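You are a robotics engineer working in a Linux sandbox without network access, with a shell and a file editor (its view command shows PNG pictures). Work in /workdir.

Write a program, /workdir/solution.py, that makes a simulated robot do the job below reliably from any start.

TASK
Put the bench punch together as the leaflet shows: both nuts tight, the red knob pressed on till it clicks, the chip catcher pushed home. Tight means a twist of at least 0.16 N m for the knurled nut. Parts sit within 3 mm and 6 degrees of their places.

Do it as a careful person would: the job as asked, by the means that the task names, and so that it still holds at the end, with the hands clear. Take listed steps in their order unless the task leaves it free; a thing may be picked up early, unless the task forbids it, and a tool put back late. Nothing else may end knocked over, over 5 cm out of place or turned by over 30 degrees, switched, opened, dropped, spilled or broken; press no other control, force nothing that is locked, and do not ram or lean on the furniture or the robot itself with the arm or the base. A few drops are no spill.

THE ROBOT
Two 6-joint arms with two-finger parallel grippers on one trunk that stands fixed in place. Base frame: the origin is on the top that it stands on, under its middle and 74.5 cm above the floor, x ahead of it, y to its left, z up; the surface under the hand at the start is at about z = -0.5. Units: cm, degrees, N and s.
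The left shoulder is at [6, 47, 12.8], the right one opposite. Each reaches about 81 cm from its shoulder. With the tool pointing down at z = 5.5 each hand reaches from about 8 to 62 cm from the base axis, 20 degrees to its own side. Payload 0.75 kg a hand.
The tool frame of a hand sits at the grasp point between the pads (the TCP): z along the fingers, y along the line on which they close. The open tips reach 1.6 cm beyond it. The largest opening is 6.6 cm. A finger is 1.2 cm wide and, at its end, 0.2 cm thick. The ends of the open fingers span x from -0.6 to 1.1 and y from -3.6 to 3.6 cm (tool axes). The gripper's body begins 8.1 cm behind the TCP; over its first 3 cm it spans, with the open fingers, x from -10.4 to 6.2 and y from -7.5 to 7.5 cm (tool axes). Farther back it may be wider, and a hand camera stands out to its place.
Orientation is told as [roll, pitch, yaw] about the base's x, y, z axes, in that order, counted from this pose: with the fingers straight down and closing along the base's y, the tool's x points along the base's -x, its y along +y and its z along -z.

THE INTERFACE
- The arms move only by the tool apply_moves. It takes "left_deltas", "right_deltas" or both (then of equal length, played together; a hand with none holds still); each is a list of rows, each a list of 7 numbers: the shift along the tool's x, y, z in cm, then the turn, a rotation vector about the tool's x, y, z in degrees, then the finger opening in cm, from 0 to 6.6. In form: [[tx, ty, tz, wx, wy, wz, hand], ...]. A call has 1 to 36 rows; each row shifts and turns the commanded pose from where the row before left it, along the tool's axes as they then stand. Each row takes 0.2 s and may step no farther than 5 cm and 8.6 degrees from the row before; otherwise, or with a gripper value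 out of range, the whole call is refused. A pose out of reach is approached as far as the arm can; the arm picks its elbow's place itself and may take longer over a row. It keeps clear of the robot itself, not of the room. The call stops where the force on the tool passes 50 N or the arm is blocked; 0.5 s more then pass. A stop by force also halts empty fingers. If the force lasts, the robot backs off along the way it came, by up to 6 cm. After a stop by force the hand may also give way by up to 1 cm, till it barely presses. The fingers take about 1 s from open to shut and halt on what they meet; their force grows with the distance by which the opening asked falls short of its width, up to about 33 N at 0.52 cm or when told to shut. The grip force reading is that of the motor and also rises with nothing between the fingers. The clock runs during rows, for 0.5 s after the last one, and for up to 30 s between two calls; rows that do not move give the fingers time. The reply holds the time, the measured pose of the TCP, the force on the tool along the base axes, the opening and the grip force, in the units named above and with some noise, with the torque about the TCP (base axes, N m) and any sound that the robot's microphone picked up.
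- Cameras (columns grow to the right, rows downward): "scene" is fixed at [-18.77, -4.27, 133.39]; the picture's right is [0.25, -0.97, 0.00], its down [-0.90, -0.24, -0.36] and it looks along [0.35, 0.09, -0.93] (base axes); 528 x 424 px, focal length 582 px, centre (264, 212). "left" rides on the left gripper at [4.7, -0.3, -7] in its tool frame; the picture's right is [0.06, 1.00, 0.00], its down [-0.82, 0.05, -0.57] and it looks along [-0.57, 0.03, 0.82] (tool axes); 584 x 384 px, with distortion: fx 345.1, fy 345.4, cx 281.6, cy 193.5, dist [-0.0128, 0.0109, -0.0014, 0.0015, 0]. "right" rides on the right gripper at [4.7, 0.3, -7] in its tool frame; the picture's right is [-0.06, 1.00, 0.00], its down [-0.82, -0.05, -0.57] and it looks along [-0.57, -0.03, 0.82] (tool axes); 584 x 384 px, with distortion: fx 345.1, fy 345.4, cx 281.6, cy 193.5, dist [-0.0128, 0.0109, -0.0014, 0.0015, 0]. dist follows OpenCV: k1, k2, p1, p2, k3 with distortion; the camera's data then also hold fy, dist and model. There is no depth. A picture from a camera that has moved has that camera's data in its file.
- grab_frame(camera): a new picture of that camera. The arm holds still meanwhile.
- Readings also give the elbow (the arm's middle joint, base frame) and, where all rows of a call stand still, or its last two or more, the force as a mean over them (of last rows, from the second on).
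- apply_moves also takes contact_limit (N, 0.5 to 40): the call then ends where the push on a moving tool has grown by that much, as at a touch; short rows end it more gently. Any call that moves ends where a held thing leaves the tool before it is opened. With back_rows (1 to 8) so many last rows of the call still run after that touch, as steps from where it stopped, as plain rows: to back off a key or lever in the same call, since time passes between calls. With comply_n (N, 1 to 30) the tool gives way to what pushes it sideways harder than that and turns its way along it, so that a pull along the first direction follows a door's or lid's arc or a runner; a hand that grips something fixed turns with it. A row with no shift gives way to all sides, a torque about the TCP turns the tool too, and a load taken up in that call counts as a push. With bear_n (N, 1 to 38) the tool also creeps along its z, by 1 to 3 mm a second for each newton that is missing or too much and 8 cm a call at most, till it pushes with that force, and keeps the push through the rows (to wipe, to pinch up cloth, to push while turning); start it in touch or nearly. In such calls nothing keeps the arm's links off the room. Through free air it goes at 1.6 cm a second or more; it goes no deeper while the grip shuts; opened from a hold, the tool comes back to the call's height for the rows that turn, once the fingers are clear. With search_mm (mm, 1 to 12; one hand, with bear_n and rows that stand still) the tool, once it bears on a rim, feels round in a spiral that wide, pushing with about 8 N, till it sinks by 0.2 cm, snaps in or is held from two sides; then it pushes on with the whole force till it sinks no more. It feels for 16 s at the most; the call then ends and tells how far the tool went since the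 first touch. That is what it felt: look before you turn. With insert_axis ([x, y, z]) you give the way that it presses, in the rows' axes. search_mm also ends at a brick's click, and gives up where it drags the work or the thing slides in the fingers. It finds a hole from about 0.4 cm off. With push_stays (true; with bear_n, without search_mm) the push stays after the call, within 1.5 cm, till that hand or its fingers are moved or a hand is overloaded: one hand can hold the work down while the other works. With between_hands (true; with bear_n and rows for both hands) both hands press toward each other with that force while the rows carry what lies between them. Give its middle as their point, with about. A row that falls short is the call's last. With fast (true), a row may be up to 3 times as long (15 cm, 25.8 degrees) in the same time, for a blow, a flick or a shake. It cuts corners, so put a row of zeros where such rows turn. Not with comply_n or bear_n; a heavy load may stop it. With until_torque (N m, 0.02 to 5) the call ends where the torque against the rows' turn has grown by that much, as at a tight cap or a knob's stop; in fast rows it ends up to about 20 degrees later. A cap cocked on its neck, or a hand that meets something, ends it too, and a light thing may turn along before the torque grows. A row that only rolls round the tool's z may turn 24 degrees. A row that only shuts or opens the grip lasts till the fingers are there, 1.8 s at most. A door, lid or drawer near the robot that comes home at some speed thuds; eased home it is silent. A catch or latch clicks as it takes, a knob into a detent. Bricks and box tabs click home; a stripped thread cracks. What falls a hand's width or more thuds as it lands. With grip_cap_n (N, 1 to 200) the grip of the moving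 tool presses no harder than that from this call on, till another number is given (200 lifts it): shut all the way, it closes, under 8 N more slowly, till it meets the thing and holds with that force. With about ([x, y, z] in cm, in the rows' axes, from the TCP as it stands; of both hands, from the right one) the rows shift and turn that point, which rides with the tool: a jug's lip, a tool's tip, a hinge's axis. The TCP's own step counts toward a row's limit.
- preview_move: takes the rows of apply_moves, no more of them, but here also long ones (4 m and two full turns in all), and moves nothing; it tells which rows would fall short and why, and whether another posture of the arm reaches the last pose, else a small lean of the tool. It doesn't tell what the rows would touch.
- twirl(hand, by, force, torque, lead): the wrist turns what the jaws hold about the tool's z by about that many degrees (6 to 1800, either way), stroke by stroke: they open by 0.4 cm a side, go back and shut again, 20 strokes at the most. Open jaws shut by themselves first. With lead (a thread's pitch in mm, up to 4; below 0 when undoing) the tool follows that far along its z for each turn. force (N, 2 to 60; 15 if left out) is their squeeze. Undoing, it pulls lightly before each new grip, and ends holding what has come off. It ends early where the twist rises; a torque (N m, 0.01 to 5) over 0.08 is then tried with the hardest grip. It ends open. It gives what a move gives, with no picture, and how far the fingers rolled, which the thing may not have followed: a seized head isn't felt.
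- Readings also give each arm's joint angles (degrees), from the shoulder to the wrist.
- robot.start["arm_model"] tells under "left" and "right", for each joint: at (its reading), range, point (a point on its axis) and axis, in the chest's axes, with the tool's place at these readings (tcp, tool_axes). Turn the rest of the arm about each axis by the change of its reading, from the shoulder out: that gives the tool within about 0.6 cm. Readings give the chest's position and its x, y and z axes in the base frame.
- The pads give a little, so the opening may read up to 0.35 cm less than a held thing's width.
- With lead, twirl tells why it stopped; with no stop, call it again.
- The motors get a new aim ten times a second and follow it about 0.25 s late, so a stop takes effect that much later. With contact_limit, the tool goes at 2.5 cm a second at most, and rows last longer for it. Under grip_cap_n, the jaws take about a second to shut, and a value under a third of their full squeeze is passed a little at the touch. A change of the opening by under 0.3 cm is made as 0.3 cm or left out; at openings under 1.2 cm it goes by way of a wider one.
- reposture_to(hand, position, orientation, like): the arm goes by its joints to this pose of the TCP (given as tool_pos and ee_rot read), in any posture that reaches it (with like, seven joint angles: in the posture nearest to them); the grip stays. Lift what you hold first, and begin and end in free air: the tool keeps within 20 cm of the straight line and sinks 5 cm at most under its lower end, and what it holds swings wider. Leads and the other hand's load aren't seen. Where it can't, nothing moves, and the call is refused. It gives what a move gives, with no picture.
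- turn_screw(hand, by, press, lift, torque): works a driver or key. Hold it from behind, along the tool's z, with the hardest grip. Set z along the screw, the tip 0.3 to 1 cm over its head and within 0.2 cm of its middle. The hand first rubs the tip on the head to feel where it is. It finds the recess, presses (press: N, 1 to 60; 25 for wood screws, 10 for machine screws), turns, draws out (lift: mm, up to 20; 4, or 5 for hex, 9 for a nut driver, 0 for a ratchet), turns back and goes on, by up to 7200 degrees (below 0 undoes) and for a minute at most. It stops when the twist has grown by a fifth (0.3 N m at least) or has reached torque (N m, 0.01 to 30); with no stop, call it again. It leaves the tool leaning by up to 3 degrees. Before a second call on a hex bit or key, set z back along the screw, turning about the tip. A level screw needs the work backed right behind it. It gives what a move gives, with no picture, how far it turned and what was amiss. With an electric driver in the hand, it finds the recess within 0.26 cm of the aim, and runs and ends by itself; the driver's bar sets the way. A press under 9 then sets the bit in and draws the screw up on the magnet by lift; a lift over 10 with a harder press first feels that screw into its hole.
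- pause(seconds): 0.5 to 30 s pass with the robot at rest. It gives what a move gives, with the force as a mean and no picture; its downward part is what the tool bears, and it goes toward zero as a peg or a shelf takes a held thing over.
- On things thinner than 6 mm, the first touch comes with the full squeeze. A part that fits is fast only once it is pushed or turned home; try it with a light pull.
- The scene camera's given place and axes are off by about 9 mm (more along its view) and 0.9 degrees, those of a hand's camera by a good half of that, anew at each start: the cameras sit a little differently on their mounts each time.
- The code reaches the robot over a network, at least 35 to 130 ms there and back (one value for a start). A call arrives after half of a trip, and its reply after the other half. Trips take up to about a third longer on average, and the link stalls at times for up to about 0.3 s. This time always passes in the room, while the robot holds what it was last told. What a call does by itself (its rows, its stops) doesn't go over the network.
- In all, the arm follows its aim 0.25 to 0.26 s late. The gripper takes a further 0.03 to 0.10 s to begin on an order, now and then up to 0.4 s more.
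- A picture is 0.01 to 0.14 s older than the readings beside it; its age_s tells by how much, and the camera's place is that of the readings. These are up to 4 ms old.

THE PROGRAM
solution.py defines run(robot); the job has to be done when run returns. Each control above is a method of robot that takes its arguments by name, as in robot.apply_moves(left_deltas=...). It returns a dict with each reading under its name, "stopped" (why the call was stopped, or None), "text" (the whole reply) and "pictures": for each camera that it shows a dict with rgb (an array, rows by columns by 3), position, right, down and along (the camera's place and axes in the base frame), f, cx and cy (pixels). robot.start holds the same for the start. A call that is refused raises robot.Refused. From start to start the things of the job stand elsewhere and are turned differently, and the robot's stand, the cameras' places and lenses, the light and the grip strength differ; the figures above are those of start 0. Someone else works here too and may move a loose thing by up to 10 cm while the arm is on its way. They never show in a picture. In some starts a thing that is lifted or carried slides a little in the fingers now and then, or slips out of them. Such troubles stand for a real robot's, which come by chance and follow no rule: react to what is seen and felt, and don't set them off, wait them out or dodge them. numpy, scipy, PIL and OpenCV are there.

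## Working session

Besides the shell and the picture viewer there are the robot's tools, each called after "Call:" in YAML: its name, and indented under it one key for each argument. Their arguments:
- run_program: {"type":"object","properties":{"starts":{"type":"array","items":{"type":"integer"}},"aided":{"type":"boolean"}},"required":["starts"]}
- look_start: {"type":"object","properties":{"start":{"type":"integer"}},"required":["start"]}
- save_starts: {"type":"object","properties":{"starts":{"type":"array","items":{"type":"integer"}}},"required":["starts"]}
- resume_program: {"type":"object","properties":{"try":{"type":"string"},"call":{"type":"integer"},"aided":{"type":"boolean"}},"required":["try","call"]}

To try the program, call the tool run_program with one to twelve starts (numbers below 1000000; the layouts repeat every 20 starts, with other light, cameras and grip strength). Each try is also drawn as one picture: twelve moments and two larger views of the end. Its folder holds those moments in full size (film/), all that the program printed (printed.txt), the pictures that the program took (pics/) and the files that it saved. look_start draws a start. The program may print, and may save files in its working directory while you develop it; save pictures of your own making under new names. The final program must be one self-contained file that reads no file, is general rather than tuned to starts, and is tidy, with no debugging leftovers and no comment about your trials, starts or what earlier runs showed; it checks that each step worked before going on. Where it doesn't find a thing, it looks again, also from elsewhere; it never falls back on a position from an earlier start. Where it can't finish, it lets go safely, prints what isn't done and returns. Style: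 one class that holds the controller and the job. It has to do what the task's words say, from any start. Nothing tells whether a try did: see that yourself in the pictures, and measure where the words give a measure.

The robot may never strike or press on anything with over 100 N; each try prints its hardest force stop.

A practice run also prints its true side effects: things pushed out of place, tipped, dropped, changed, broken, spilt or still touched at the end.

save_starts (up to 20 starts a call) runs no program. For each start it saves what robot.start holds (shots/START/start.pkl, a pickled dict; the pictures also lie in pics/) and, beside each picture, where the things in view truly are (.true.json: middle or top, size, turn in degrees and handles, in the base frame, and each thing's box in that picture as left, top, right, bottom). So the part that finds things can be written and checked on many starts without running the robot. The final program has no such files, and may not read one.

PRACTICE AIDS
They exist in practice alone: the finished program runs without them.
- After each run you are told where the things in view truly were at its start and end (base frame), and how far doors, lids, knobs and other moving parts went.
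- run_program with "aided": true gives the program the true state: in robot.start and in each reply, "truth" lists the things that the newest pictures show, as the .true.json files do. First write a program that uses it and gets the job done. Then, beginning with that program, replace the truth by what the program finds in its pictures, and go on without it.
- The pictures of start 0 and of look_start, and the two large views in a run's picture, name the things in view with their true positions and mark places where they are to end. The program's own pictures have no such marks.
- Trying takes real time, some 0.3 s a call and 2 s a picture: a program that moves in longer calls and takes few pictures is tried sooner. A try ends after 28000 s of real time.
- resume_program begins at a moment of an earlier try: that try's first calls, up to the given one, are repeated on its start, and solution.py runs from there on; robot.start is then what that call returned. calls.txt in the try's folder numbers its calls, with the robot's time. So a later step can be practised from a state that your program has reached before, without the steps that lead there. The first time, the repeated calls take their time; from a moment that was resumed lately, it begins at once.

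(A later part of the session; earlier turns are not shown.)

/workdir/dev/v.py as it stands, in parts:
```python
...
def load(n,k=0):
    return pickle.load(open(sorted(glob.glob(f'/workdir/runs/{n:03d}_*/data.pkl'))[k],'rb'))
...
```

```bash
cd /workdir && cat src/a_math.py src/b_edges.py
```

```text
import itertools
from types import SimpleNamespace as Record

import cv2
import numpy as np
from numpy.linalg import inv, norm
from scipy.optimize import least_squares
from scipy.spatial.distance import cdist
from scipy.spatial.transform import Rotation

EX, EY, EZ = np.eye(3)
DEG = np.pi / 180


# ---------------------------------------------------------------------------- poses (4 x 4, cm)

def frame(rotation=np.eye(3), position=(0, 0, 0)):
    pose = np.eye(4)
    pose[:3, :3], pose[:3, 3] = rotation, position
    return pose


def shift(*offset):
    return frame(position=np.hstack(offset))


def turn(axis, degrees):
    return frame(cv2.Rodrigues(np.asarray(axis, float) * degrees * DEG)[0])


def from_twist(twist):
    """Pose from a shift (cm) and a rotation vector (degrees)."""
    return frame(cv2.Rodrigues(np.asarray(twist[3:], float) * DEG)[0], twist[:3])


def to_twist(pose):
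    return np.r_[pose[:3, 3], Rotation.from_matrix(pose[:3, :3]).as_rotvec(degrees=True)]


def apply(pose, points):
    return np.asarray(points, float) @ pose[:3, :3].T + pose[:3, 3]


def unit(vectors):
    return vectors / np.maximum(norm(vectors, axis=-1, keepdims=True), 1e-9)


def angle_between(a, b):
    return np.arccos(np.clip(unit(a) @ unit(b), -1, 1)) / DEG


def swing(a, b):
    """The smallest rotation that takes direction a to direction b."""
    axis = np.cross(unit(a), unit(b))
    if norm(axis) < 1e-9:
        axis = np.cross(a, [0.6, 0.8, 0.1])
    return turn(unit(axis), angle_between(a, b))


def about(point, motion):
    return shift(point) @ motion @ shift(-np.asarray(point, float))


def heading(vector):
    return np.arctan2(vector[1], vector[0]) / DEG


def blend(a, b, share):
    rotation = to_twist(inv(a) @ b)[3:] * share
    return frame(a[:3, :3] @ turn(rotation, 1)[:3, :3], a[:3, 3] + share * (b[:3, 3] - a[:3, 3]))


# ---------------------------------------------------------------------------- shapes and their edges

def make_shape(boxes=(), rods=(), rings=(), lines=(), spacing=0.3):
    """A rigid thing made of boxes (x0, x1, y0, y1, z0, z1) and upright rods (x, y, r, z0, z1).

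    rings (x, y, r, z) and lines (from, to) are further edges, such as the mouths of holes.
    """
    boxes, rods = np.reshape(boxes, (-1, 3, 2)).astype(float), np.reshape(rods, (-1, 5)).astype(float)
    shape = Record(boxes=boxes, rods=rods, spacing=spacing)
    points, tangents = [], []

    def along(a, b):
        count = max(2, int(norm(b - a) / spacing))
        return a + np.outer((np.arange(count) + 0.5) / count, b - a)

    for box, axis, i, j in itertools.product(boxes, range(3), (0, 1), (0, 1)):
        u, v = (axis + 1) % 3, (axis + 2) % 3
        ends = np.zeros((2, 3))
        ends[:, axis], ends[:, u], ends[:, v] = box[axis], box[u, i], box[v, j]
        edge = along(*ends)
        filled = sum(distance_to(shape, edge + a * np.eye(3)[u] + b * np.eye(3)[v]) < 0
                     for a in (-0.02, 0.02) for b in (-0.02, 0.02))
        points.append(edge[filled % 2 == 1])
        tangents.append(np.tile(np.eye(3)[axis], (len(points[-1]), 1)))
    for a, b in np.reshape(lines, (-1, 2, 3)).astype(float):
        points.append(along(a, b))
        tangents.append(np.tile(unit(b - a), (len(points[-1]), 1)))
    for x, y, radius, z in [*rings, *((*rod[:3], z) for rod in rods for z in rod[3:])]:
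        angles = np.linspace(0, 2 * np.pi, max(20, int(2 * np.pi * radius / spacing)), endpoint=False)
        outward = np.c_[np.cos(angles), np.sin(angles), 0 * angles]
        points.append([x, y, z] + radius * outward)
        tangents.append(np.cross(EZ, outward))
    shape.points, shape.tangents = np.vstack(points), np.vstack(tangents)
    return shape


def distance_to(shape, points):
    """Signed distance from points in the shape's own frame to its surface."""
    nearest = np.full(len(points), np.inf)
    excesses = [np.maximum(box[:, 0] - points, points - box[:, 1]) for box in shape.boxes]
    excesses += [np.c_[np.hypot(points[:, 0] - x, points[:, 1] - y) - radius,
                       np.maximum(z0 - points[:, 2], points[:, 2] - z1)] for x, y, radius, z0, z1 in shape.rods]
    for excess in excesses:
        nearest = np.minimum(nearest, norm(np.maximum(excess, 0), axis=1) + np.minimum(excess.max(1), 0))
    return nearest


def hidden_by(shape, points, eye, margin):
    """Which of the points the shape, grown by margin, hides from the eye (all in the shape's frame)."""
    rays = eye - points
    rays[np.abs(rays) < 1e-9] = 1e-9
    hidden = np.zeros(len(points), bool)
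    for box in shape.boxes:
        a, b = (box[:, 0] - margin - points) / rays, (box[:, 1] + margin - points) / rays
        hidden |= np.maximum(np.minimum(a, b).max(1), 0) < np.minimum(np.maximum(a, b).min(1), 1)
    for x, y, radius, z0, z1 in shape.rods:
        offset, square = points[:, :2] - [x, y], (rays[:, :2] ** 2).sum(1)
        middle = -(offset * rays[:, :2]).sum(1) / square
        half = np.sqrt(np.maximum(middle ** 2 - ((offset ** 2).sum(1) - (radius + margin) ** 2) / square, 0))
        a, b = (z0 - margin - points[:, 2]) / rays[:, 2], (z1 + margin - points[:, 2]) / rays[:, 2]
        hidden |= (np.maximum(np.maximum(np.minimum(a, b), middle - half), 0)
                   < np.minimum(np.minimum(np.maximum(a, b), middle + half), 1))
    return hidden


def outline(shape, eye):
    """Points and tangents of the edges that a shape shows to an eye given in its own frame."""
    points, tangents = [shape.points], [shape.tangents]
    for x, y, radius, z0, z1 in shape.rods:
        offset = eye[:2] - [x, y]
        if norm(offset) > 1.5 * radius:
            count = max(2, int((z1 - z0) / shape.spacing))
            heights = z0 + (np.arange(count) + 0.5) / count * (z1 - z0)
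            for side in (-1, 1):
                angle = np.arctan2(offset[1], offset[0]) + side * np.arccos(radius / norm(offset))
                points.append([x + radius * np.cos(angle), y + radius * np.sin(angle), 0] + np.outer(heights, EZ))
                tangents.append(np.tile(EZ, (count, 1)))
    points, tangents = np.vstack(points), np.vstack(tangents)
    seen = ~hidden_by(shape, points, eye, -0.015)
    return points[seen], tangents[seen]


# ---------------------------------------------------------------------------- fitting shapes to pictures

def make_view(picture):
    """An undistorted picture, with its tones compressed so that edges in shade count as well."""
    lens = np.array([[picture["f"], 0, picture["cx"] - 0.5],
                     [0, picture.get("fy", picture["f"]), picture["cy"] - 0.5], [0, 0, 1]])
    rgb = np.asarray(picture["rgb"], np.float32)
    if "dist" in picture:
        maps = cv2.initUndistortRectifyMap(lens, np.asarray(picture["dist"], float), None, lens,
                                           rgb.shape[1::-1], cv2.CV_32FC1)
        rgb = np.clip(cv2.remap(rgb, *maps, cv2.INTER_CUBIC, borderMode=cv2.BORDER_REPLICATE), 0, 255)
    red, green, blue = cv2.split(np.log(cv2.GaussianBlur(rgb, (0, 0), 0.7) + 60))
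    tones = cv2.merge([(red + 2 * green + blue) / 4, 1.2 * (red - blue), 1.2 * (green - (red + blue) / 2)])
    return Record(rgb=rgb, tones=tones, lens=lens, free=np.ones(rgb.shape[:2], np.uint8), blockers=[], fields={})


def project(view, points):
    return points[..., :2] / np.maximum(points[..., 2:], 0.1) * view.lens.diagonal()[:2] + view.lens[:2, 2]


def sample(image, pixels, border=cv2.BORDER_REPLICATE):
    pixels = np.asarray(pixels, np.float32)
    values = cv2.remap(image, pixels.reshape(len(pixels), -1, 2), None, cv2.INTER_LINEAR, borderMode=border)
    return values.reshape(pixels.shape[:-1] + image.shape[2:])


def in_sight(view, points, own=None):
    """Which points (camera frame) lie in the picture, hidden neither by the fingers nor by a known thing."""
    seen = points[:, 2] > 2
    if seen.any():
        seen &= sample(view.free, project(view, points), cv2.BORDER_CONSTANT) > 0
    for thing, thing_from_camera in view.blockers:
        if thing is not own and seen.any():
            seen[seen] = ~hidden_by(thing.shape, apply(thing_from_camera, points[seen]), thing_from_camera[:3, 3], 0.03)
    return seen


def visible_edges(view, thing, camera_from_thing):
    """Edge points of a thing that a view should show: (own frame, pixels, normals in the picture)."""
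    points, tangents = outline(thing.shape, inv(camera_from_thing)[:3, 3])
    local = apply(camera_from_thing, points)
    seen = in_sight(view, local, thing)
    points, local = points[seen], local[seen]
    pixels = project(view, local)
    run = unit(project(view, local + 0.01 * tangents[seen] @ camera_from_thing[:3, :3].T) - pixels)
    return points, pixels, run[:, ::-1] * [-1, 1]


def edge_strength(view, pixels, normals, reach):
    """Contrast across each edge point, every half pixel from -reach to reach along its normal."""
    offsets = np.arange(-reach - 0.5, reach + 0.75, 0.5)
    spots = pixels[:, None] + offsets[:, None] * normals[:, None]
    run = (normals[:, ::-1] * [1, -1])[:, None]
    profile = sum(sample(view.tones, spots + side * run) for side in (-1.2, 0, 1.2)) / 3
    return offsets[1:-1], norm(profile[:, 2:] - profile[:, :-2], axis=2)


def nearest_edges(view, pixels, normals, reach):
    """For each edge point, how far along its normal the likeliest real edge lies, and a weight for it."""
    offsets, strength = edge_strength(view, pixels, normals, reach)
    left, middle, right = strength[:, :-2], strength[:, 1:-1], strength[:, 2:]
    merit = np.where((middle >= left) & (middle > right) & (middle > 0.012), np.sqrt(np.minimum(middle, 0.15)), 0)
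    best = np.arange(len(pixels)), np.argmax(merit * np.exp(-(offsets[1:-1] / reach) ** 2), axis=1)
    bend = np.minimum(left[best] - 2 * middle[best] + right[best], -1e-6)
    found = offsets[1:-1][best[1]] + np.clip(0.25 * (left[best] - right[best]) / bend, -0.25, 0.25)
    return found, np.minimum(merit[best] ** 2 / 0.05, 1)


def fit_pose(pose, sightings, spread, reaches=(8, 5, 3, 2, 2), prior=None):
    """Adjust a pose until model edges lie on the edges in the pictures.

    A sighting (view, thing, before, after) has the thing at before @ pose @ after in the view's camera frame.
    spread is how far (cm, degrees, along the pose's own axes) the result may plausibly lie from prior.
    Returns the pose, the share of edge points that met an edge, their number, and the covariance.
    """
    prior = pose if prior is None else prior
    stiffness = np.diag(1 / np.asarray(spread, float) ** 2)
    result = Record(pose=pose, share=0.0, count=0, covariance=inv(stiffness))
    for reach in reaches:
        slopes, gaps, weights = [], [], []
        for view, thing, before, after in sightings:
            mount = before @ pose
            points, pixels, normals = visible_edges(view, thing, mount @ after)
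            if len(points):
                points = apply(after, points)
                local = apply(mount, points)
                pull = normals * view.lens.diagonal()[:2] / local[:, 2:]
                pull = np.c_[pull, -(pull * local[:, :2]).sum(1) / local[:, 2]] @ mount[:3, :3]
                gap, weight = nearest_edges(view, pixels, normals, reach)
                slopes.append(np.c_[pull, np.cross(points, pull) * DEG])
                gaps.append(gap)
                weights.append(weight)
        if not gaps:
            break
        slopes, gaps, weights = np.vstack(slopes), np.hstack(gaps), np.hstack(weights)
        strayed, step, noise = to_twist(inv(prior) @ pose), np.zeros(6), max(1.0, reach / 3)
        for scale in np.maximum(np.array([1, 0.5, 0.3, 0.2, 0.2]) * reach, 0.5):
            trust = weights / (1 + ((gaps - slopes @ step) / scale) ** 2) ** 2 / noise ** 2
            normal = slopes.T @ (slopes * trust[:, None]) + stiffness
            step = np.linalg.solve(normal, slopes.T @ (trust * gaps) - stiffness @ strayed)
        pose = pose @ from_twist(step)
        met = np.sqrt(weights) * (np.abs(gaps - slopes @ step) < 1.0)
        result = Record(pose=pose, share=met.mean(), count=met.sum(), covariance=inv(normal))
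    return result


def edge_field(view, blur):
    """Thin edges as vectors at twice their angle, smeared out by blur pixels, for coarse matching."""
    if not view.fields:
        gx, gy = (cv2.Scharr(view.tones, -1, i, 1 - i, scale=1 / 32) for i in (1, 0))
        doubled = np.dstack([(gx * gx - gy * gy).sum(2), 2 * (gx * gy).sum(2)])
        strength = np.sqrt(norm(doubled, axis=2))
        angle = np.arctan2(doubled[..., 1], doubled[..., 0]) / 2
        grid, across = np.dstack(np.indices(angle.shape)[::-1]), np.dstack([np.cos(angle), np.sin(angle)])
        near = np.maximum(*(sample(strength, grid + side * across) for side in (-1, 1)))
        far = np.minimum(*(sample(strength, grid + side * across) for side in (-3, 3)))
        crest = (strength >= near) * np.sqrt(np.clip((strength - far - 0.008) / 0.04, 0, 1))
        view.fields[0] = (unit(doubled) * crest[..., None]).astype(np.float32)
    if blur not in view.fields:
        view.fields[blur] = cv2.GaussianBlur(view.fields[0], (0, 0), blur) * blur * 2.5
    return view.fields[blur]


def match_poses(view, points, tangents, poses, blur):
    """How well edge points meet the picture's edges at each of many poses: (sum of fits, points in sight)."""
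    field, sums, counts = edge_field(view, blur), [], []
    for batch in np.array_split(np.asarray(poses, np.float32), 1 + len(poses) // 2000):
        rotations = batch[:, :3, :3].transpose(0, 2, 1)
        local, run = np.float32(points) @ rotations + batch[:, None, :3, 3], np.float32(tangents) @ rotations
        pixels = project(view, local)
        seen = (sample(view.free, pixels, cv2.BORDER_CONSTANT) > 0) & (local[..., 2] > 2)
        du, dv = (run[..., i] * local[..., 2] - run[..., 2] * local[..., i] for i in (0, 1))
        found = sample(field, pixels)
        fits = (found[..., 0] * (dv * dv - du * du) - found[..., 1] * 2 * du * dv) / (du * du + dv * dv + 1e-9)
        sums.append((np.minimum(fits, 1) * seen).sum(1))
        counts.append(seen.sum(1))
    return np.hstack(sums), np.hstack(counts)


def shifts(xs, ys, zs=(0,)):
    """All poses that shift by a combination of the given values."""
    offsets = np.stack(np.meshgrid(xs, ys, zs, indexing="ij"), -1).reshape(-1, 3)
    poses = np.tile(np.eye(4), (len(offsets), 1, 1))
    poses[:, :3, 3] = offsets
    return poses


def span(limit, step):
    return np.arange(-round(limit / step), round(limit / step) + 1) * step
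```

```bash
cd /workdir && cat src/c_arm.py src/d_parts.py src/f_move.py
```

```text
# ---------------------------------------------------------------------------- the arms

SIDES = {"left": 1, "right": -1}
FINGERS_DOWN = turn(EY, 180)
JOINT_AXES = (2, 1, 1, 2, 1, 2)
STIFFNESS = np.array([0.75, 4.6, 4.0, 0.18, 0.65, 0.18])      # N m for each degree that a joint lags its aim
FRICTION_LAG = np.array([0.3, 0.8, 0.42, 0.26, 0.15, 0.42])   # degrees of lag that friction alone holds
OPEN = 6.6
TRAVEL_GAP, ARM_GAP = 1.8, 3.0
STAND = make_shape(rods=[(0, 0, 5.5, -2, 9), (-1, 0, 4, 0, 90), (6, 47, 7.5, -2, 9), (6, -47, 7.5, -2, 9),
                         (6, 47, 6, 0, 16), (6, -47, 6, 0, 16)])


def make_chain(start, hand):
    """Link lengths and joint ranges of one arm; the left arm's angles are counted like the right one's."""
    model = start["arm_model"][hand]
    points, used = np.array(model["point"]), [0, 1, 3, 4, 5, 6]
    upper = points[3] - points[1]
    return Record(shoulder=points[1] + start["chest position"], upper=norm(upper), fore=norm(points[5] - points[3]),
                  hand=norm(model["tcp"] - points[5]), crook=angle_between(upper, EZ) * np.sign(
                      upper[:2] @ (points[5] - points[1])[:2]) - model["at"][1],
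                  limits=np.array(model["range"])[used], used=used,
                  signs=np.where(np.array(JOINT_AXES) == 2, -SIDES[hand], 1))


def link_frames(chain, joints):
    """The frames of the six joints and, last, of the tool."""
    links = (chain.shoulder, (0, 0, 0), turn(EY, chain.crook)[:3, 2] * chain.upper, EZ * chain.fore, (0, 0, 0), (0, 0, 0))
    pose, frames = np.eye(4), []
    for link, axis, angle in zip(links, JOINT_AXES, joints):
        pose = pose @ frame(cv2.Rodrigues(np.eye(3)[axis] * angle * DEG)[0], link)
        frames.append(pose)
    return frames + [pose @ shift(0, 0, chain.hand)]


def forward(chain, joints):
    return link_frames(chain, joints)[-1]


def jacobian(chain, joints):
    """Shift (cm) and turn (rad) of the tool along the base axes for one radian of each joint."""
    *frames, tool = link_frames(chain, joints)
    axes = np.array([pose[:3, axis] for pose, axis in zip(frames, JOINT_AXES)])
    return np.c_[np.cross(axes, tool[:3, 3] - np.array(frames)[:, :3, 3]), axes].T


def inverse(chain, pose):
    """Joint angles, elbow up and wrist bent forward, for a pose of the tool; None beyond the arm's length."""
    wrist = pose[:3, 3] - chain.hand * pose[:3, 2] - chain.shoulder
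    span = norm(wrist)
    if not 3 < span < chain.upper + chain.fore - 0.05:
        return None
    raised = np.arccos((chain.upper ** 2 + span ** 2 - chain.fore ** 2) / (2 * chain.upper * span)) / DEG
    lowered = np.arccos((chain.fore ** 2 + span ** 2 - chain.upper ** 2) / (2 * chain.fore * span)) / DEG
    slope, waist = angle_between(wrist, EZ), heading(wrist)
    shoulder = slope - raised - chain.crook
    rest = (turn(EZ, waist) @ turn(EY, slope + lowered))[:3, :3].T @ pose[:3, :3]
    return np.array([waist, shoulder, slope + lowered - shoulder, heading(rest[:, 2]),
                     np.arccos(np.clip(rest[2, 2], -1, 1)) / DEG, heading([-rest[2, 0], rest[2, 1]])])


def finger_edges(width):
    """The edges of both fingers that the hand's own camera sees, in the tool frame."""
    lines = np.array([[(0.87, 0, 1.54), (-0.107, 0, 1.54)], [(-0.107, 0, 1.54), (-1.755, 0.455, -3)],
                      [(0.87, 0.185, 1.54), (1.46, 1.482, -1.4)]]) + EY * width / 2
    return Record(shape=make_shape(lines=np.vstack([lines, lines * [1, -1, 1]]), spacing=0.12))


def mask_fingers(view, camera_from_tool, width):
    blade = [(0.87, 0, 1.54), (-0.11, 0, 1.54), (0.87, 0.19, 1.54), (-2.3, 0.6, -4.5), (1.95, 2.56, -3.85),
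             (1.95, 0.55, -3.85), (-2.3, 3, -4.5)]
    knuckle = list(itertools.product((1.0, 2.85), (0.5, 3.2), (-3.85, -5.2)))
    for corners, side in ((blade, 1), (blade, -1), (knuckle, -1)):
        pixels = project(view, apply(camera_from_tool, (corners + EY * width / 2) * [1, side, 1]))
        hull = cv2.convexHull(np.round(pixels).astype(np.int32))
        cv2.fillConvexPoly(view.free, hull, 0)
        cv2.polylines(view.free, [hull], True, 0, 7)


def gripper_spheres(width, lens):
    """Spheres (x, y, z, radius) in the tool frame that cover the gripper; the finger ends come first."""
    spheres = []
    for z in (1.42, 1.05, 0.55, -0.1, -0.95, -2.0, -3.2, -4.6, -6.5):
        rise = 1.54 - max(z, -4.6)
        radius = min(0.1 + 0.17 * rise, 1.1)
        for x in np.linspace(radius - 0.11 - 0.363 * rise, 0.87 + 0.2 * rise + 0.8 * (z < -4) - radius, 3):
            spheres += [(x, side * (width / 2 + 0.1 * rise + radius), z, radius) for side in (-1, 1)]
    spheres += [(x, y, -9.3, 1.35) for x in (-1, 1) for y in np.linspace(-6.4, 6.4, 9)]
    spheres += [(*(lens + [0.5, 0, -0.7]), 1.3), (3.3, 0, -8.7, 1.0), (5.2, 0, -8.0, 1.1)]
    spheres += [(x, y, z, 2.2) for x, z in ((-9.7, -12.6), (-7.3, -13.6)) for y in (-1.5, 1.5)]
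    spheres += [(-0.7, 0, z, 3.6) for z in (-12.5, -16)] + [(0, 0, -20, 4.5)]
    return np.array(spheres)


# ---------------------------------------------------------------------------- the things on the bench
# Each thing's frame is in the middle of its underside, z up as the leaflet shows it. The base's slot faces -y.

POST_X, DIE_X = 10.22, 4.0
FLOOR_Z, ROOF_Z, DECK_Z, PEDESTAL_Z, POST_Z = 0.4, 2.72, 3.5, 4.54, 11.93
PAIR = (-1, 1)


def mirrored(x0, x1, *rest):
    return [(-x1, -x0, *rest), (x0, x1, *rest)]


SHAPES = {
    "base": make_shape(
        boxes=[(-11.78, 11.78, -4.98, 4.98, 0, FLOOR_Z), *mirrored(6.02, 11.78, -4.98, 4.98, 0, ROOF_Z),
               *mirrored(5.6, 7, -4.2, 4.98, 0, ROOF_Z), (-7, 7, 3, 4.98, 0, ROOF_Z),
               (-11.78, 11.78, -3, 4.98, ROOF_Z, DECK_Z), (-10, 10, 1.33, 2.96, DECK_Z, PEDESTAL_Z),
               *mirrored(9.16, 11.47, -1.96, 2.96, DECK_Z, PEDESTAL_Z)],
        rods=[(s * POST_X, 0, 0.39, PEDESTAL_Z, POST_Z - 0.08) for s in PAIR],
        rings=[(s * DIE_X, 0, 0.72, DECK_Z) for s in PAIR]),
    "bush": make_shape(rods=[(0, 0, 0.68, 0, 0.8), (0, 0, 1.09, 0.79, 1.7)],
                       rings=[(0, 0, 0.31, 0), (0, 0, 0.31, 1.7)], spacing=0.13),
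    "guide": make_shape(boxes=[(-11.39, 11.39, -1.79, 1.79, 0, 1.36)],
                        rods=[(s * DIE_X, 0, 0.45, 1.36, 1.8) for s in PAIR],
                        rings=[(s * x, 0, r, z) for s in PAIR for x, r, z in (
                            (POST_X, 0.42, 0), (POST_X, 0.42, 1.36), (DIE_X, 0.31, 0), (DIE_X, 0.31, 1.8))]),
    "spring": make_shape(rods=[(0, 0, 0.82, 0.08, 2.32)], rings=[(0, 0, 0.64, 0.08), (0, 0, 0.64, 2.32)], spacing=0.13),
    "pin": make_shape(rods=[(0, 0, 0.297, 0, 3.6), (0, 0, 0.845, 3.59, 4.6)], rings=[(0, 0, 0.74, 4.7)], spacing=0.13),
    "bar": make_shape(boxes=[(-11.38, 11.38, -1.99, 1.99, 0, 1.09)], rods=[(0, 0, 0.4, 1.09, 2.05)],
                      rings=[(s * POST_X, 0, 0.44, z) for s in PAIR for z in (0, 1.09)]),
    "nut": make_shape(rods=[(0, 0, 0.8, 0, 0.4), (0, 0, 1.32, 0.39, 1.4)],
                      rings=[(0, 0, 0.41, 0), (0, 0, 0.41, 1.4)], spacing=0.13),
    "knob": make_shape(rods=[(0, 0, 1.15, 0, 1.41), (0, 0, 2.18, 1.4, 2.2)], spacing=0.2),
    "catcher": make_shape(boxes=[(-5.4, 5.4, -2.15, 4.42, 0, 0.2), *mirrored(5.22, 5.4, -2.15, 4.42, 0, 1.8),
                                 (-5.4, 5.4, -2.15, -1.97, 0, 1.8), (-5.4, 5.4, 4.24, 4.42, 0, 1.8),
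                                 (-1.18, 1.18, -4.45, -2.15, 0.25, 1.5)]),
    "parts board": make_shape(
        boxes=[(-8.48, 8.48, -13.48, 13.48, 0, 0.8), *mirrored(1.91, 5.09, -4.09, -0.91, 0.8, 1.68),
               *mirrored(2.11, 4.89, 8.11, 10.89, 0.8, 3.58)],
        rods=[(s * 3.5, 3.5, 0.4, 0.8, 1.9) for s in PAIR],
        rings=[(s * 3.5, y, r, z) for s in PAIR for y, r, z in ((-2.5, 0.76, 1.68), (9.5, 0.345, 3.58))], spacing=0.4),
    "bar board": make_shape(boxes=[(-12.48, 12.48, -13.48, 13.48, 0, 0.8), *mirrored(6.1, 6.9, 0.05, 4.65, 0.8, 1.78),
                                   *mirrored(6.1, 6.9, 7.65, 12.2, 0.8, 1.78)], spacing=0.4),
    "leaflet": make_shape(boxes=[(-21, 21, 0, 29.7, -0.3, 0)], spacing=0.7),
}


class Trouble(Exception):
    pass


class PunchAssembler:
    """Drives both arms and puts the bench punch together."""

    def __init__(self, robot):
        self.robot = robot
        self.hands = [Record(name=name, chain=make_chain(robot.start, name), offsets=np.zeros(6), slack=np.zeros(6),
                             opening=OPEN, held=None, sightings=[]) for name in SIDES]
        self.things = []
        self.table = -0.5
        self.take_readings(robot.start)
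        for hand in self.hands:
            hand.aim = hand.read.copy()
            picture = robot.start["pictures"][hand.name]
            camera = frame(np.c_[picture["right"], picture["down"], picture["along"]], picture["position"])
            hand.mount = inv(camera) @ forward(hand.chain, hand.read)

    # ------------------------------------------------------------------------ talking to the robot

    def take_readings(self, reply):
        self.reply = reply
        for hand in self.hands:
            rotation = Rotation.from_euler("xyz", reply[hand.name + "_ee_rot"], degrees=True).as_matrix()
            joints = np.array(reply[hand.name + "_joint angles"])[hand.chain.used] * hand.chain.signs
            finer = inverse(hand.chain, frame(rotation, reply[hand.name + "_tool_pos"]) @ FINGERS_DOWN)
            hand.read = finer if finer is not None and np.abs(finer - joints).max() < 2 else joints
            hand.width = reply[hand.name + "_width"]

    def joints(self, hand):
        return hand.read + hand.offsets

    def tool(self, hand):
        return forward(hand.chain, self.joints(hand))

    def other(self, hand):
        return self.hands[self.hands[0] is hand]

    def send(self, hand, aims, **options):
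        """Play a row for each of the aims, which are joint angles as the motors count them."""
        pose, rows = forward(hand.chain, hand.aim), []
        for aim in aims:
            goal = forward(hand.chain, aim)
            step = to_twist(inv(pose) @ goal)
            for left in range(int(max(norm(step[:3]) / 4.8, norm(step[3:]) / 8.4)) + 1, 0, -1):
                following = blend(pose, goal, 1 / left)
                rows.append([*np.round(to_twist(inv(pose) @ following), 6).tolist(), float(hand.opening)])
                pose = following
        before, lag = hand.read, hand.aim - hand.read
        hand.aim = np.array(aims[-1])
        for first in range(0, len(rows), 36):
            self.take_readings(self.robot.apply_moves(**{hand.name + "_deltas": rows[first:first + 36]}, **options))
            if self.reply["stopped"] or "out of reach" in self.reply["text"]:
                hand.aim, hand.slack = hand.read.copy(), np.zeros(6)
                return False
        moved = hand.read - before
        slack = np.clip(hand.slack + (hand.aim - hand.read - lag) / FRICTION_LAG, -1, 1)
        hand.slack = np.where(np.abs(moved) > 0.25, np.sign(moved), slack)
        return True

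    def set_opening(self, hand, opening):
        hand.opening = float(np.clip(opening, 0, OPEN))
        self.send(hand, [hand.aim] * 2)

    # ------------------------------------------------------------------------ reach and clearance

    def solve(self, hand, pose):
        """Joint angles for a pose of the tool, or None unless it lies comfortably within reach."""
        joints = inverse(hand.chain, pose)
        if joints is None or joints[2] < 30 or joints[4] < 12 or abs(joints[3]) > 110:
            return None
        read = joints - hand.offsets
        return joints if np.all((read > hand.chain.limits[:, 0] + 4) & (read < hand.chain.limits[:, 1] - 4)) else None

    def arm_spheres(self, hand, joints, spheres):
        frames = link_frames(hand.chain, joints)
        links = [frames[a][:3, 3] + share * (frames[a + 1][:3, 3] - frames[a][:3, 3])
                 for a, share in ((2, 0.8), (2, 0.6), (2, 0.4), (2, 0.2), (2, 0))]
        return np.vstack([apply(frames[-1], spheres[:, :3]), links]), np.r_[spheres[:, 3], [4.0] * len(links)]

    def clearances(self, hand, path, opening, load=None, ignore=()):
        """For each set of joint angles, the room around each sphere of the arm and of a load (thing, grip)."""
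        spheres = gripper_spheres(opening, inv(hand.mount)[:3, 3])
        if load:
            points = load[0].shape.points
            points = apply(load[1], points[::1 + len(points) // 90])
            spheres = np.vstack([spheres, np.c_[points, np.zeros(len(points))]])
        placed = [self.arm_spheres(hand, joints, spheres) for joints in path]
        centres, radii = np.vstack([centre for centre, _ in placed]), placed[0][1]
        room = self.room_at(centres, [*ignore, *(load[:1] if load else ())])
        partner = self.other(hand)
        others, sizes = self.arm_spheres(partner, self.joints(partner),
                                         gripper_spheres(partner.width, inv(partner.mount)[:3, 3]))
        room = np.minimum(room, (cdist(centres, others) - sizes).min(1) - ARM_GAP)
        return room.reshape(len(path), -1) - radii

    def room_at(self, points, ignore=()):
        """Distance from points to the table, the robot's stand and all things known to lie about."""
        room = np.minimum(points[:, 2] - self.table, distance_to(STAND, points))
        for thing in self.things:
            if thing.pose is not None and not any(thing is skipped for skipped in ignore):
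                local = apply(inv(thing.pose), points)
                near = np.all((local > thing.shape.points.min(0) - 8) & (local < thing.shape.points.max(0) + 8), axis=1)
                if near.any():
                    room[near] = np.minimum(room[near], distance_to(thing.shape, local[near]))
        return room

    def load_of(self, hand):
        return (hand.held, hand.grip) if hand.held else None

    # ------------------------------------------------------------------------ moving

    def raised(self, hand, joints, height):
        """Joint angles with the tool at least so high above the table, drawn in where the reach needs it."""
        pose = forward(hand.chain, joints)
        rise = self.table + height - pose[2, 3]
        if rise <= 0:
            return joints
        inward = unit((hand.chain.shoulder - pose[:3, 3]) * [1, 1, 0])
        for pull in (0, 0.15, 0.3, 0.5):
            higher = self.solve(hand, shift(rise * (EZ + pull * inward)) @ pose)
            if higher is not None and np.abs(higher - joints).max() < 90:
                return higher
        return joints - np.eye(6)[1] * rise / max(norm(pose[:3, 3] - hand.chain.shoulder), 30) / DEG

    def leg(self, hand, a, b, pace):
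        """Joint angles from a to b in rows of at most about pace cm, easing in and out."""
        ends = [forward(hand.chain, joints)[:3, 3] for joints in (a, (a + b) / 2, b)]
        length = max(norm(np.diff(ends, axis=0), axis=1).sum(), 0.4 * np.abs(b - a).max())
        shares = np.linspace(0, 1, int(1.3 * length / pace + np.sqrt(length / pace)) + 2)[1:]
        return [a + (b - a) * (share - 0.8 * np.sin(2 * np.pi * share) / (2 * np.pi)) for share in shares]

    def route(self, hand, goal):
        """Corner points of the lowest way to the goal that keeps clear of everything, or None."""
        start, best = self.joints(hand), (-0.3, None)
        for height, folded in itertools.product((0, 7, 11, 15, 19, 23, 28), (0, 1)):
            corners = [start, self.raised(hand, start, height), self.raised(hand, goal, height), goal]
            if folded:
                middle = (corners[1] + corners[2]) / 2
                corners.insert(2, self.raised(hand, middle + [0, -18, 26, 0, -8, 0], height))
            path = [start] + [joints for a, b in zip(corners, corners[1:]) for joints in self.leg(hand, a, b, 2.0)]
            room = self.clearances(hand, path, hand.width, self.load_of(hand)).min(1)
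            gone = np.r_[0, np.cumsum(np.abs(np.diff(path, axis=0)).max(1))]
            wanted = np.minimum(TRAVEL_GAP, np.minimum(room[0] + 0.04 * gone, room[-1] + 0.04 * (gone[-1] - gone)) - 0.1)
            spare = (room - wanted).min()
            if spare >= 0:
                return corners
            best = max(best, (spare, corners), key=lambda option: option[0])
        return best[1]

    def travel(self, hand, goal):
        corners = self.route(hand, goal)
        if corners is None:
            raise Trouble("no clear way for the %s arm" % hand.name)
        corners[0] = hand.aim + hand.offsets
        aims = [joints - hand.offsets for a, b in zip(corners, corners[1:]) if np.abs(b - a).max() > 1e-6
                for joints in self.leg(hand, a, b, 2.8 if hand.held else 3.8)]
        if aims and not self.send(hand, aims + aims[-1:]):
            raise Trouble("the %s arm was stopped on its way" % hand.name)

    def park(self, hand):
        goal = np.array([12 * SIDES[hand.name], -22, 105, 0, 90, 0.0])
        if np.abs(self.joints(hand) - goal)[:3].max() > 5:
            goal[5] = np.clip(self.joints(hand)[5], -90, 90)
            self.travel(hand, goal)
```

```bash
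cd /workdir && cat solution.py dev/v.py dev/lib0.py dev/fing.py dev/err.py dev/cal0.py mont.py
```

```text
import sys; sys.path.insert(0,'/workdir/dev')
from v import *
globals().update(src())
def run(robot):
    A=PunchAssembler(robot);L,h=A.hands
    A.park(L)
    rng=np.random.default_rng(1)
    tip=np.array([.35,0,3.]);c=h.chain
    def step(goal,mode):
        q=A.joints(h);P=A.tool(h)
        ep=apply(goal,tip)-apply(P,tip);er=to_twist(goal@inv(P))[3:]
        if mode[0]=='C':
            e=inverse(c,about(apply(goal,tip),turn(-er*(norm(er)<.7),1))@goal)-q
            A.send(h,[h.aim+e*.9]);return
        J=jacobian(c,q);J[:3]+=np.cross(J[3:].T,P[:3,:3]@tip).T;J[:3]*=DEG
        if mode[0]=='J':
            e=np.linalg.solve(J,np.r_[ep,er*(norm(er)>.7)]);act=np.abs(e)*norm(J[:3],axis=0)>.012;act[5]=abs(e[5])>.4
        else:
            W=np.r_[1/.02,1/.02,1/.08,[1/.6]*3];best=None
            for m in itertools.product((0,1),repeat=6):
                m=np.array(m,bool);e=np.zeros(6)
                if m.any(): e[m]=np.linalg.lstsq(J[:,m]*W[:,None],np.r_[ep,er]*W,rcond=None)[0]
                cost=(((J@e-np.r_[ep,er])*W)**2).sum()+m@[1,1,1.5,.5,.5,.3]
                if best is None or cost<best[0]: best=(cost,e,m)
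            _,e,act=best
        s=np.sign(e);d=act*(e+s*np.maximum(.8-s*h.slack,0)*FRICTION_LAG)
        aim=h.aim+d
        if 'k' in mode: A.send(h,[aim+np.eye(6)[5]*1.0,aim])
        else: A.send(h,[aim])
    for mode in ('C','J','S','Jk','Sk'):
        out=[];tail=[]
        for k in range(6):
            goal=shift(28+rng.normal()*3,-7+rng.normal()*3,14.5)@turn(EZ,rng.uniform(0,90))@FINGERS_DOWN
            A.travel(h,A.solve(h,shift(0,0,2)@goal));A.travel(h,A.solve(h,goal))
            es=[]
            for i in range(12):
                step(goal,mode);e=apply(goal,tip)-apply(A.tool(h),tip);es.append(norm(e[:2]))
                if es[-1]<.025 and abs(e[2])<.1: break
            out.append(len(es));print('   ',' '.join('%.0f'%(x*100) for x in es),end=' |')
        print('\n',mode,out)
import sys,pickle,glob; sys.path.insert(0,'/workdir'); sys.path.insert(0,'/workdir/dev')
import numpy as np, cv2
from mont import mont
from lib0 import *
np.set_printoptions(precision=3,suppress=True,linewidth=170)
def load(n,k=0):
    return pickle.load(open(sorted(glob.glob(f'/workdir/runs/{n:03d}_*/data.pkl'))[k],'rb'))
def show(ims,cols=3,scale=1.0,rot=True,out='/workdir/tmp/a.png',gamma=0.7,labels=None):
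    o=[]
    for k,i in enumerate(ims):
        i=(255*(np.asarray(i)/255.)**gamma).astype(np.uint8)
        if rot: i=np.ascontiguousarray(i[::-1,::-1])
        if labels is not None: cv2.putText(i,str(labels[k]),(2,14),0,0.5,(255,255,0),1)
        o.append(i)
    mont(o,out,cols,scale)
def src(*names):
    g={}
    for f in sorted(glob.glob('/workdir/src/*.py')):
        if not names or os.path.basename(f)[0] in names: exec(compile(open(f).read(),f,'exec'),g)
    return {k:v for k,v in g.items() if not k.startswith('__')}
def draw(view,pix,box=None,zoom=2,colors=((255,0,0),(0,255,0),(0,255,255),(255,0,255),(255,255,0))):
    im=np.clip(view.rgb,0,255).astype(np.uint8)
    if box is not None:
        x0,y0,w,h=[int(b) for b in box]
        im=cv2.copyMakeBorder(im,1000,1000,1000,1000,cv2.BORDER_CONSTANT)[y0+1000:y0+1000+h,x0+1000:x0+1000+w]
    else: x0=y0=0
    im=cv2.resize(im,None,fx=zoom,fy=zoom,interpolation=cv2.INTER_CUBIC)
    for k,P in enumerate(pix):
        for u,v in P:
            u=int(round((u-x0+.5)*zoom-.5));v=int(round((v-y0+.5)*zoom-.5))
            if 0<=u<im.shape[1] and 0<=v<im.shape[0]: im[v:v+1+(zoom>=2),u:u+1+(zoom>=2)]=colors[k%len(colors)]
    return im
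import numpy as np, pickle, os
from scipy.spatial.transform import Rotation as Rot
R0=np.diag([-1.,1,-1])
def E(r,p,y): return Rot.from_euler('xyz',[r,p,y],degrees=True).as_matrix()@R0
def T(R,p):
    M=np.eye(4);M[:3,:3]=R;M[:3,3]=p;return M
def pose(r,h): return T(E(*r[h+'_ee_rot']),r[h+'_tool_pos'])
def camT(p): return T(np.c_[p['right'],p['down'],p['along']],p['position'])
class Dev:
    def __init__(s,robot):
        s.robot=robot; s.r=robot.start
        s.cmd={h:pose(s.r,h) for h in('left','right')}
        s.w={h:6.6 for h in s.cmd}
        s.log=[];s.pics=[]
        s.mount={h:np.linalg.inv(s.cmd[h])@camT(s.r['pictures'][h]) for h in s.cmd}
        s.truth=robot.start.get('truth')
    def th(s,n): return [t for t in s.truth if t['name']==n]
    def rows(s,h,A,B,step=2.5,turn=7):
        rv=Rot.from_matrix(A[:3,:3].T@B[:3,:3]).as_rotvec(degrees=True)
        d=B[:3,3]-A[:3,3]
        n=int(max(1,np.ceil(np.linalg.norm(d)/step),np.ceil(np.linalg.norm(rv)/turn)))
        rows=[];Rc=A[:3,:3]
        for i in range(n):
            rows.append([float(x) for x in [*(Rc.T@d/n),*(rv/n),s.w[h]]]); Rc=Rc@Rot.from_rotvec(rv/n,degrees=True).as_matrix()
        return rows
    def go(s,h,B,w=None,step=2.5,still=1,**kw):
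        if w is not None: s.w[h]=w
        rows=s.rows(h,s.cmd[h],B,step)+[[0,0,0,0,0,0,s.w[h]]]*still
        for i in range(0,len(rows),36):
            s.r=r=s.robot.apply_moves(**{h+'_deltas':rows[i:i+36]},**kw)
        s.cmd[h]=B.copy()
        s.log.append(dict(h=h,cmd=B.copy(),r={k:v for k,v in r.items() if k not in('pictures',)}))
        e=pose(r,h)[:3,3]-B[:3,3]
        if r['stopped'] or np.linalg.norm(e)>1.5:
            print('!!',h,B[:3,3].round(1),e.round(2),r['stopped'],[l for l in r['text'].split('\n') if not l.startswith(('left_','right_','chest','time'))])
            s.cmd[h]=pose(r,h); s.log[-1]['bad']=True
        return r
    def pic(s,c,tag=''):
        g=s.robot.grab_frame(camera=c)
        p=dict(g['pictures'][c]);p['cam']=c;p['tag']=tag;p['r']={k:v for k,v in s.r.items() if k not in('pictures','truth')};p['truth']=g.get('truth')
        if g.get('truth'): s.truth=g['truth']
        s.pics.append(p);return p
    def look(s,h,tgt,dist,R):
        C=T(R,[0,0,0])@s.mount[h]
        return T(R,np.array(tgt)-dist*C[:3,2]-C[:3,3])
    def save(s): pickle.dump(dict(log=s.log,pics=s.pics,start=s.robot.start),open('data.pkl','wb'))
from ba import *
import functools
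par=dict(xa=.85,xb=-.13,zt=1.6,g=0.0,gb=0.,gc=0.46,xc1=-1.8,xc2=-1.8,t=.19,yd1=1.5,yd2=1.5,xe=1.5,zh=0.2,xh=-0.05)
@functools.cache
def fn(w):
    def f(xa,xb,zt,g,gb,gc,xc1,xc2,t,yd1,yd2,xe,zh,xh):
        L=[]
        for s,xc,yd in ((-1,xc1,yd1),(1,xc2,yd2)):
            A=(xa,s*(w/2+g),zt);B=(xb,s*(w/2+g+gb),zt)
            L+=[(A,B),(B,(xc,s*(w/2+gc),-3)),((xa,s*(w/2+g+t),zt),(xe,s*(w/2+yd),-1.4))]
        return make_shape(lines=L,spacing=.1)
    return f

obs=[];poses={};pri={};pics=[]
for k in (0,1):
    for p in load(5,k)['pics']:
        if p['tag']=='fing': pics.append(((2*k,p['cam']),p,p['r']))
for k in range(20):
    if k in(0,2): continue
    s=pickle.load(open(f'../shots/{k}/start.pkl','rb'))
    for h in SIDES: pics.append(((k,h),s['pictures'][h],s))
for key,p,r in pics:
    h=key[1];w=r[h+'_width']
    M=inv(camT(p))@pose(r,h);V=make_view(p)
    if key not in poses:
        pri[key]=(M,[.4,.4,.4,.3,.3,.3]);S=fn(w)(**par)
        C=M@shifts(span(1.6,.08),span(1.6,.08),span(2,.2))
        a,n=match_poses(V,S.points[::3],S.tangents[::3],C,2.5);poses[key]=C[a.argmax()];V.fields={}
        print(key,(a.max()/n[a.argmax()]).round(2),end=' ')
    obs.append((V,fn(w),lambda P,key=key:P[key],[key]))
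par,poses=bundle(par,poses,obs,pri,(8,5,3,2,2,2),fixed=('zh','xh'))
e=np.array([to_twist(pri[k][0]@inv(poses[k])) for k in poses]);print(e.mean(0),e.std(0),np.abs(e).max(0));print(e[:4])
e=np.array([inv(pri[k][0])[:3,3] for k in poses]);print('given',e.mean(0),e.std(0))
e=np.array([inv(poses[k])[:3,3] for k in poses]);print('true',e.mean(0),e.std(0),e.min(0),e.max(0))
print(set((p['f'],p['cx'],p['cy']) for _,p,_ in pics))
pickle.dump(poses,open('../tmp/mounts.pkl','wb'))
from ba import *
meta=pickle.load(open('../tmp/basefit.pkl','rb'))
st=load(4)['start']
np.set_printoptions(precision=2,linewidth=220,sign=' ',floatmode='fixed')
for k in(0,1):
  for h in SIDES:
    c=make_chain(st,h)
    L=[m for m in meta.values() if m['k']==k and m['h']==h and m['tag']=='base']
    for m in L:
        m['read']=pose(m['r'],h);m['true']=m['B']@inv(m['C'])@m['M'];m['q']=inverse(c,m['read'])
        F=link_frames(c,m['q'])
        ms=[(1,F[2][:3,3]*.5+F[1][:3,3]*.5,.8),(2,F[3][:3,3]*.6+F[2][:3,3]*.4,.75),(4,apply(F[6],[0,0,-11]),.85)]
        m['g']=np.array([sum(np.cross(p-F[j][:3,3],-EZ*w*.0981)@F[j][:3,JOINT_AXES[j]] for l,p,w in ms if l>=j) for j in range(6)])
    e=np.array([np.r_[m['true'][:3,3]-m['read'][:3,3],to_twist(m['true']@inv(m['read']))[3:]] for m in L])
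    print(k,h,'mean',e.mean(0),'sd',e.std(0))
    for mode in (0,1,2):
        def res(x):
            o=[]
            for m in L:
                P=forward(c,m['q']+x[:6]+(mode>0)*x[6:12]*m['g']+(mode>1)*x[24:30]*np.tanh(m['g']/.05))@from_twist(x[12:18])
                C=m['M']@inv(P)@m['B']@from_twist(x[18:24])
                o.append(to_twist(inv(C)@m['C'])/[.05,.05,.05,.2,.2,.2])
            return np.r_[np.ravel(o),x/np.r_[[3]*6,[2]*6,[.1]*3,[.3]*3,[.05]*3,.02,.02,.3,[1]*6]]
        r=least_squares(res,np.zeros(30),loss='soft_l1');f=r.fun[:-30].reshape(-1,6)*[.05,.05,.05,.2,.2,.2]
        print('  ',mode,'res',f.std(0),'off',r.x[:6],'flex',r.x[7:11],'lash',r.x[25:29]);
    print('     tool',r.x[12:18],'base',r.x[18:24])
from ba import *
meta=pickle.load(open('../tmp/basefit.pkl','rb'));mounts=pickle.load(open('../tmp/mounts.pkl','rb'))
st=load(3)['start'];CH={h:make_chain(st,h) for h in SIDES};CAL={}
for k in (0,1):
  for h in SIDES:
    c=CH[h];L=[m for m in meta.values() if m['k']==k and m['h']==h and m['tag']=='base']
    def res(x): return np.r_[np.ravel([to_twist(inv(m['M']@inv(forward(c,inverse(c,pose(m['r'],h))+x[:6])@from_twist(x[6:]))@m['B'])@m['C'])/[.05,.05,.05,.2,.2,.2] for m in L]),x/np.r_[[3]*6,[.1]*3,[.3]*3]]
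    CAL[k,h]=least_squares(res,np.zeros(12),loss='soft_l1').x
def cview(p,k=0):
    h=p['cam'];x=CAL[k,h];V=make_view(p);mask_fingers(V,mounts[2*k,h],p['r'][h+'_width'])
    V.cw=mounts[2*k,h]@inv(forward(CH[h],inverse(CH[h],pose(p['r'],h))+x[:6])@from_twist(x[6:]));return V
def ortho(V,P,x,y,z,s=20):
    X,Y=np.meshgrid(np.arange(x[0],x[1],1/s),np.arange(y[1],y[0],-1/s))
    im=np.clip(sample(V.rgb,project(V,apply(V.cw@P,np.dstack([X,Y,X*0+z]))),cv2.BORDER_CONSTANT),0,255).astype(np.uint8)
    for i in range(int(x[0]),int(x[1])):
        for j in range(int(y[0])+1,int(y[1])+1):
            cv2.circle(im,(int((i-x[0])*s),int((y[1]-j)*s)),2 if i%5==0 and j%5==0 else 0,(255,0,0) if i or j else (0,0,255),-1)
    return im
import sys
from PIL import Image, ImageDraw
import os
def mont(files,out,cols=3,scale=1.0,rot=False,label=True):
    ims=[Image.open(f).convert('RGB') if isinstance(f,str) else Image.fromarray(f) for f in files]
    if rot: ims=[i.rotate(180) for i in ims]
    ims=[i.resize((int(i.width*scale),int(i.height*scale)),Image.LANCZOS) for i in ims]
    w=max(i.width for i in ims);h=max(i.height for i in ims)
    rows=(len(ims)+cols-1)//cols
    W=Image.new('RGB',(w*min(cols,len(ims)),h*rows))
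    for k,i in enumerate(ims):
        if label and isinstance(files[k],str): ImageDraw.Draw(i).text((2,2),os.path.basename(files[k])[:-4],fill=(255,255,0))
        W.paste(i,(w*(k%cols),h*(k//cols)))
    W.save(out)
if __name__=='__main__':
    a=sys.argv[1:]
    rot='-r' in a
    if rot: a.remove('-r')
    mont(a[3:],a[0],int(a[1]),float(a[2]),rot)
```

View /workdir/start0/pics/000_scene.png

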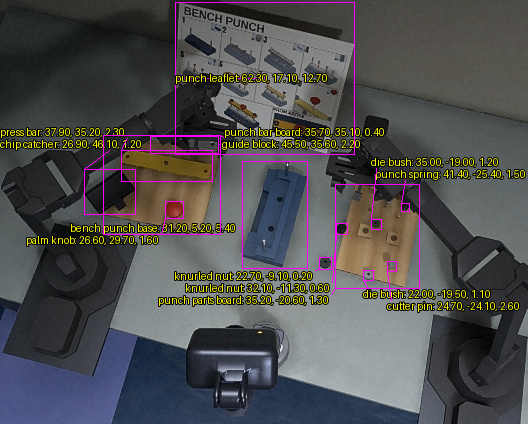

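```bash
cd /workdir && cat shots/0/pics/000_scene.true.json | python3 -c "
import json,sys
d=json.load(sys.stdin)
print(type(d))
for t in (d if isinstance(d,list) else d.get('things',d)):
    print(t)
"; ls runs/003_start0 runs/003_start0/pics | head -60; ls runs/007_start1
```

```text
<class 'dict'>
{'name': 'bench punch base', 'centre': [31.2, 5.2, 5.4], 'size': [23.6, 10.0, 11.9], 'yaw': 178.0, 'tilt': 0, 'foot_top_z': [-0.5, 11.4], 'box': [242, 161, 307, 268]}
{'name': 'chip catcher', 'centre': [26.9, 46.1, 1.2], 'size': [10.9, 8.9, 1.8], 'yaw': -37.0, 'tilt': 0, 'foot_top_z': [0.3, 2.1], 'box': [84, 169, 135, 214]}
{'name': 'guide block', 'centre': [45.5, 35.6, 2.2], 'size': [22.8, 3.6, 1.8], 'yaw': -88.0, 'tilt': 0, 'foot_top_z': [1.3, 3.1], 'box': [150, 136, 218, 153]}
{'name': 'press bar', 'centre': [37.9, 35.2, 2.3], 'size': [22.8, 4.0, 2.1], 'yaw': -88.0, 'tilt': 0, 'foot_top_z': [1.3, 3.4], 'box': [121, 150, 212, 181]}
{'name': 'die bush', 'centre': [22.0, -19.5, 1.1], 'size': [2.2, 2.2, 1.7], 'yaw': -13.0, 'tilt': 0, 'foot_top_z': [0.3, 2.0], 'box': [363, 270, 373, 280]}
{'name': 'punch spring', 'centre': [41.4, -25.4, 1.5], 'size': [1.7, 1.7, 2.4], 'yaw': -176.0, 'tilt': 0, 'foot_top_z': [0.3, 2.7], 'box': [401, 203, 409, 211]}
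{'name': 'cutter pin', 'centre': [24.7, -24.1, 2.6], 'size': [1.7, 1.7, 4.7], 'yaw': -132.0, 'tilt': 0, 'foot_top_z': [0.3, 5.0], 'box': [387, 261, 396, 271]}
{'name': 'die bush', 'centre': [35.0, -19.0, 1.2], 'size': [2.2, 2.2, 1.7], 'yaw': 79.0, 'tilt': 4, 'foot_top_z': [0.2, 2.1], 'box': [371, 219, 381, 229]}
{'name': 'punch spring', 'centre': [43.8, -9.1, 0.7], 'size': [1.7, 1.7, 2.4], 'yaw': 133.0, 'tilt': 0, 'foot_top_z': [-0.5, 1.9]}
{'name': 'cutter pin', 'centre': [40.6, -20.7, 2.6], 'size': [1.7, 1.7, 4.7], 'yaw': 80.0, 'tilt': 0, 'foot_top_z': [0.3, 5.0]}
{'name': 'knurled nut', 'centre': [22.7, -9.1, 0.2], 'size': [2.7, 2.7, 1.4], 'yaw': -113.0, 'tilt': 0, 'foot_top_z': [-0.5, 0.9], 'box': [319, 257, 331, 269]}
{'name': 'knurled nut', 'centre': [32.1, -11.3, 0.6], 'size': [2.7, 2.7, 1.4], 'yaw': 56.0, 'tilt': 50, 'foot_top_z': [-1.2, 2.4], 'box': [336, 223, 347, 234]}
{'name': 'palm knob', 'centre': [26.6, 29.7, 1.6], 'size': [4.4, 4.4, 2.7], 'yaw': 29.0, 'tilt': 0, 'foot_top_z': [0.3, 3.0], 'box': [165, 201, 183, 218]}
{'name': 'punch parts board', 'centre': [35.2, -20.6, 1.3], 'size': [17.0, 27.0, 3.6], 'yaw': -92.0, 'tilt': 0, 'foot_top_z': [-0.5, 3.1], 'box': [335, 184, 419, 288]}
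{'name': 'punch bar board', 'centre': [35.7, 35.1, 0.4], 'size': [25.0, 27.0, 1.8], 'yaw': -88.0, 'tilt': 0, 'foot_top_z': [-0.5, 1.3], 'box': [103, 135, 220, 234]}
{'name': 'punch leaflet', 'centre': [62.3, 17.1, 12.7], 'size': [42.0, 19.3, 26.5], 'yaw': -92.0, 'tilt': 0, 'foot_top_z': [-0.5, 26.0], 'box': [175, 2, 354, 154]}
runs/003_start0:
calls.txt
data.pkl
film
film.png
pics
printed.txt
solution.py

runs/003_start0/pics:
000_left.json
000_left.png
000_right.json
000_right.png
000_scene.json
000_scene.png
004_left.json
004_left.png
006_left.json
006_left.png
008_left.json
008_left.png
010_left.json
010_left.png
013_left.json
013_left.png
015_left.json
015_left.png
017_left.json
017_left.png
020_left.json
020_left.png
022_left.json
022_left.png
024_left.json
024_left.png
027_left.json
027_left.png
029_left.json
029_left.png
031_left.json
031_left.png
034_left.json
034_left.png
036_left.json
036_left.png
039_left.json
039_left.png
041_left.json
041_left.png
043_left.json
043_left.png
046_left.json
046_left.png
048_left.json
048_left.png
053_left.json
053_left.png
058_left.json
058_left.png
calls.txt
film
film.png
pics
printed.txt
solution.py
```

```bash
cd /workdir && python3 mont.py -r tmp/a.png 4 0.7 $(ls runs/003_start0/pics/*_left.png | head -24 | awk 'NR%2==0') && python3 mont.py tmp/b.png 5 0.62 $(for i in $(seq 0 19); do echo shots/$i/pics/000_scene.png; done); cat runs/007_start1/calls.txt | head -20
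```

```text
1 4.4 s apply_moves
2 6.4 s apply_moves
3 7.8 s apply_moves
4 8.6 s apply_moves
5 9.4 s apply_moves
6 10.2 s apply_moves
7 10.9 s apply_moves
8 11.7 s apply_moves
9 13.9 s apply_moves
10 15.4 s apply_moves
11 16.1 s apply_moves
12 17.0 s apply_moves
13 17.8 s apply_moves
14 18.5 s apply_moves
15 19.3 s apply_moves
16 20.1 s apply_moves
17 20.9 s apply_moves
18 21.7 s apply_moves
19 22.4 s apply_moves
20 23.2 s apply_moves
```

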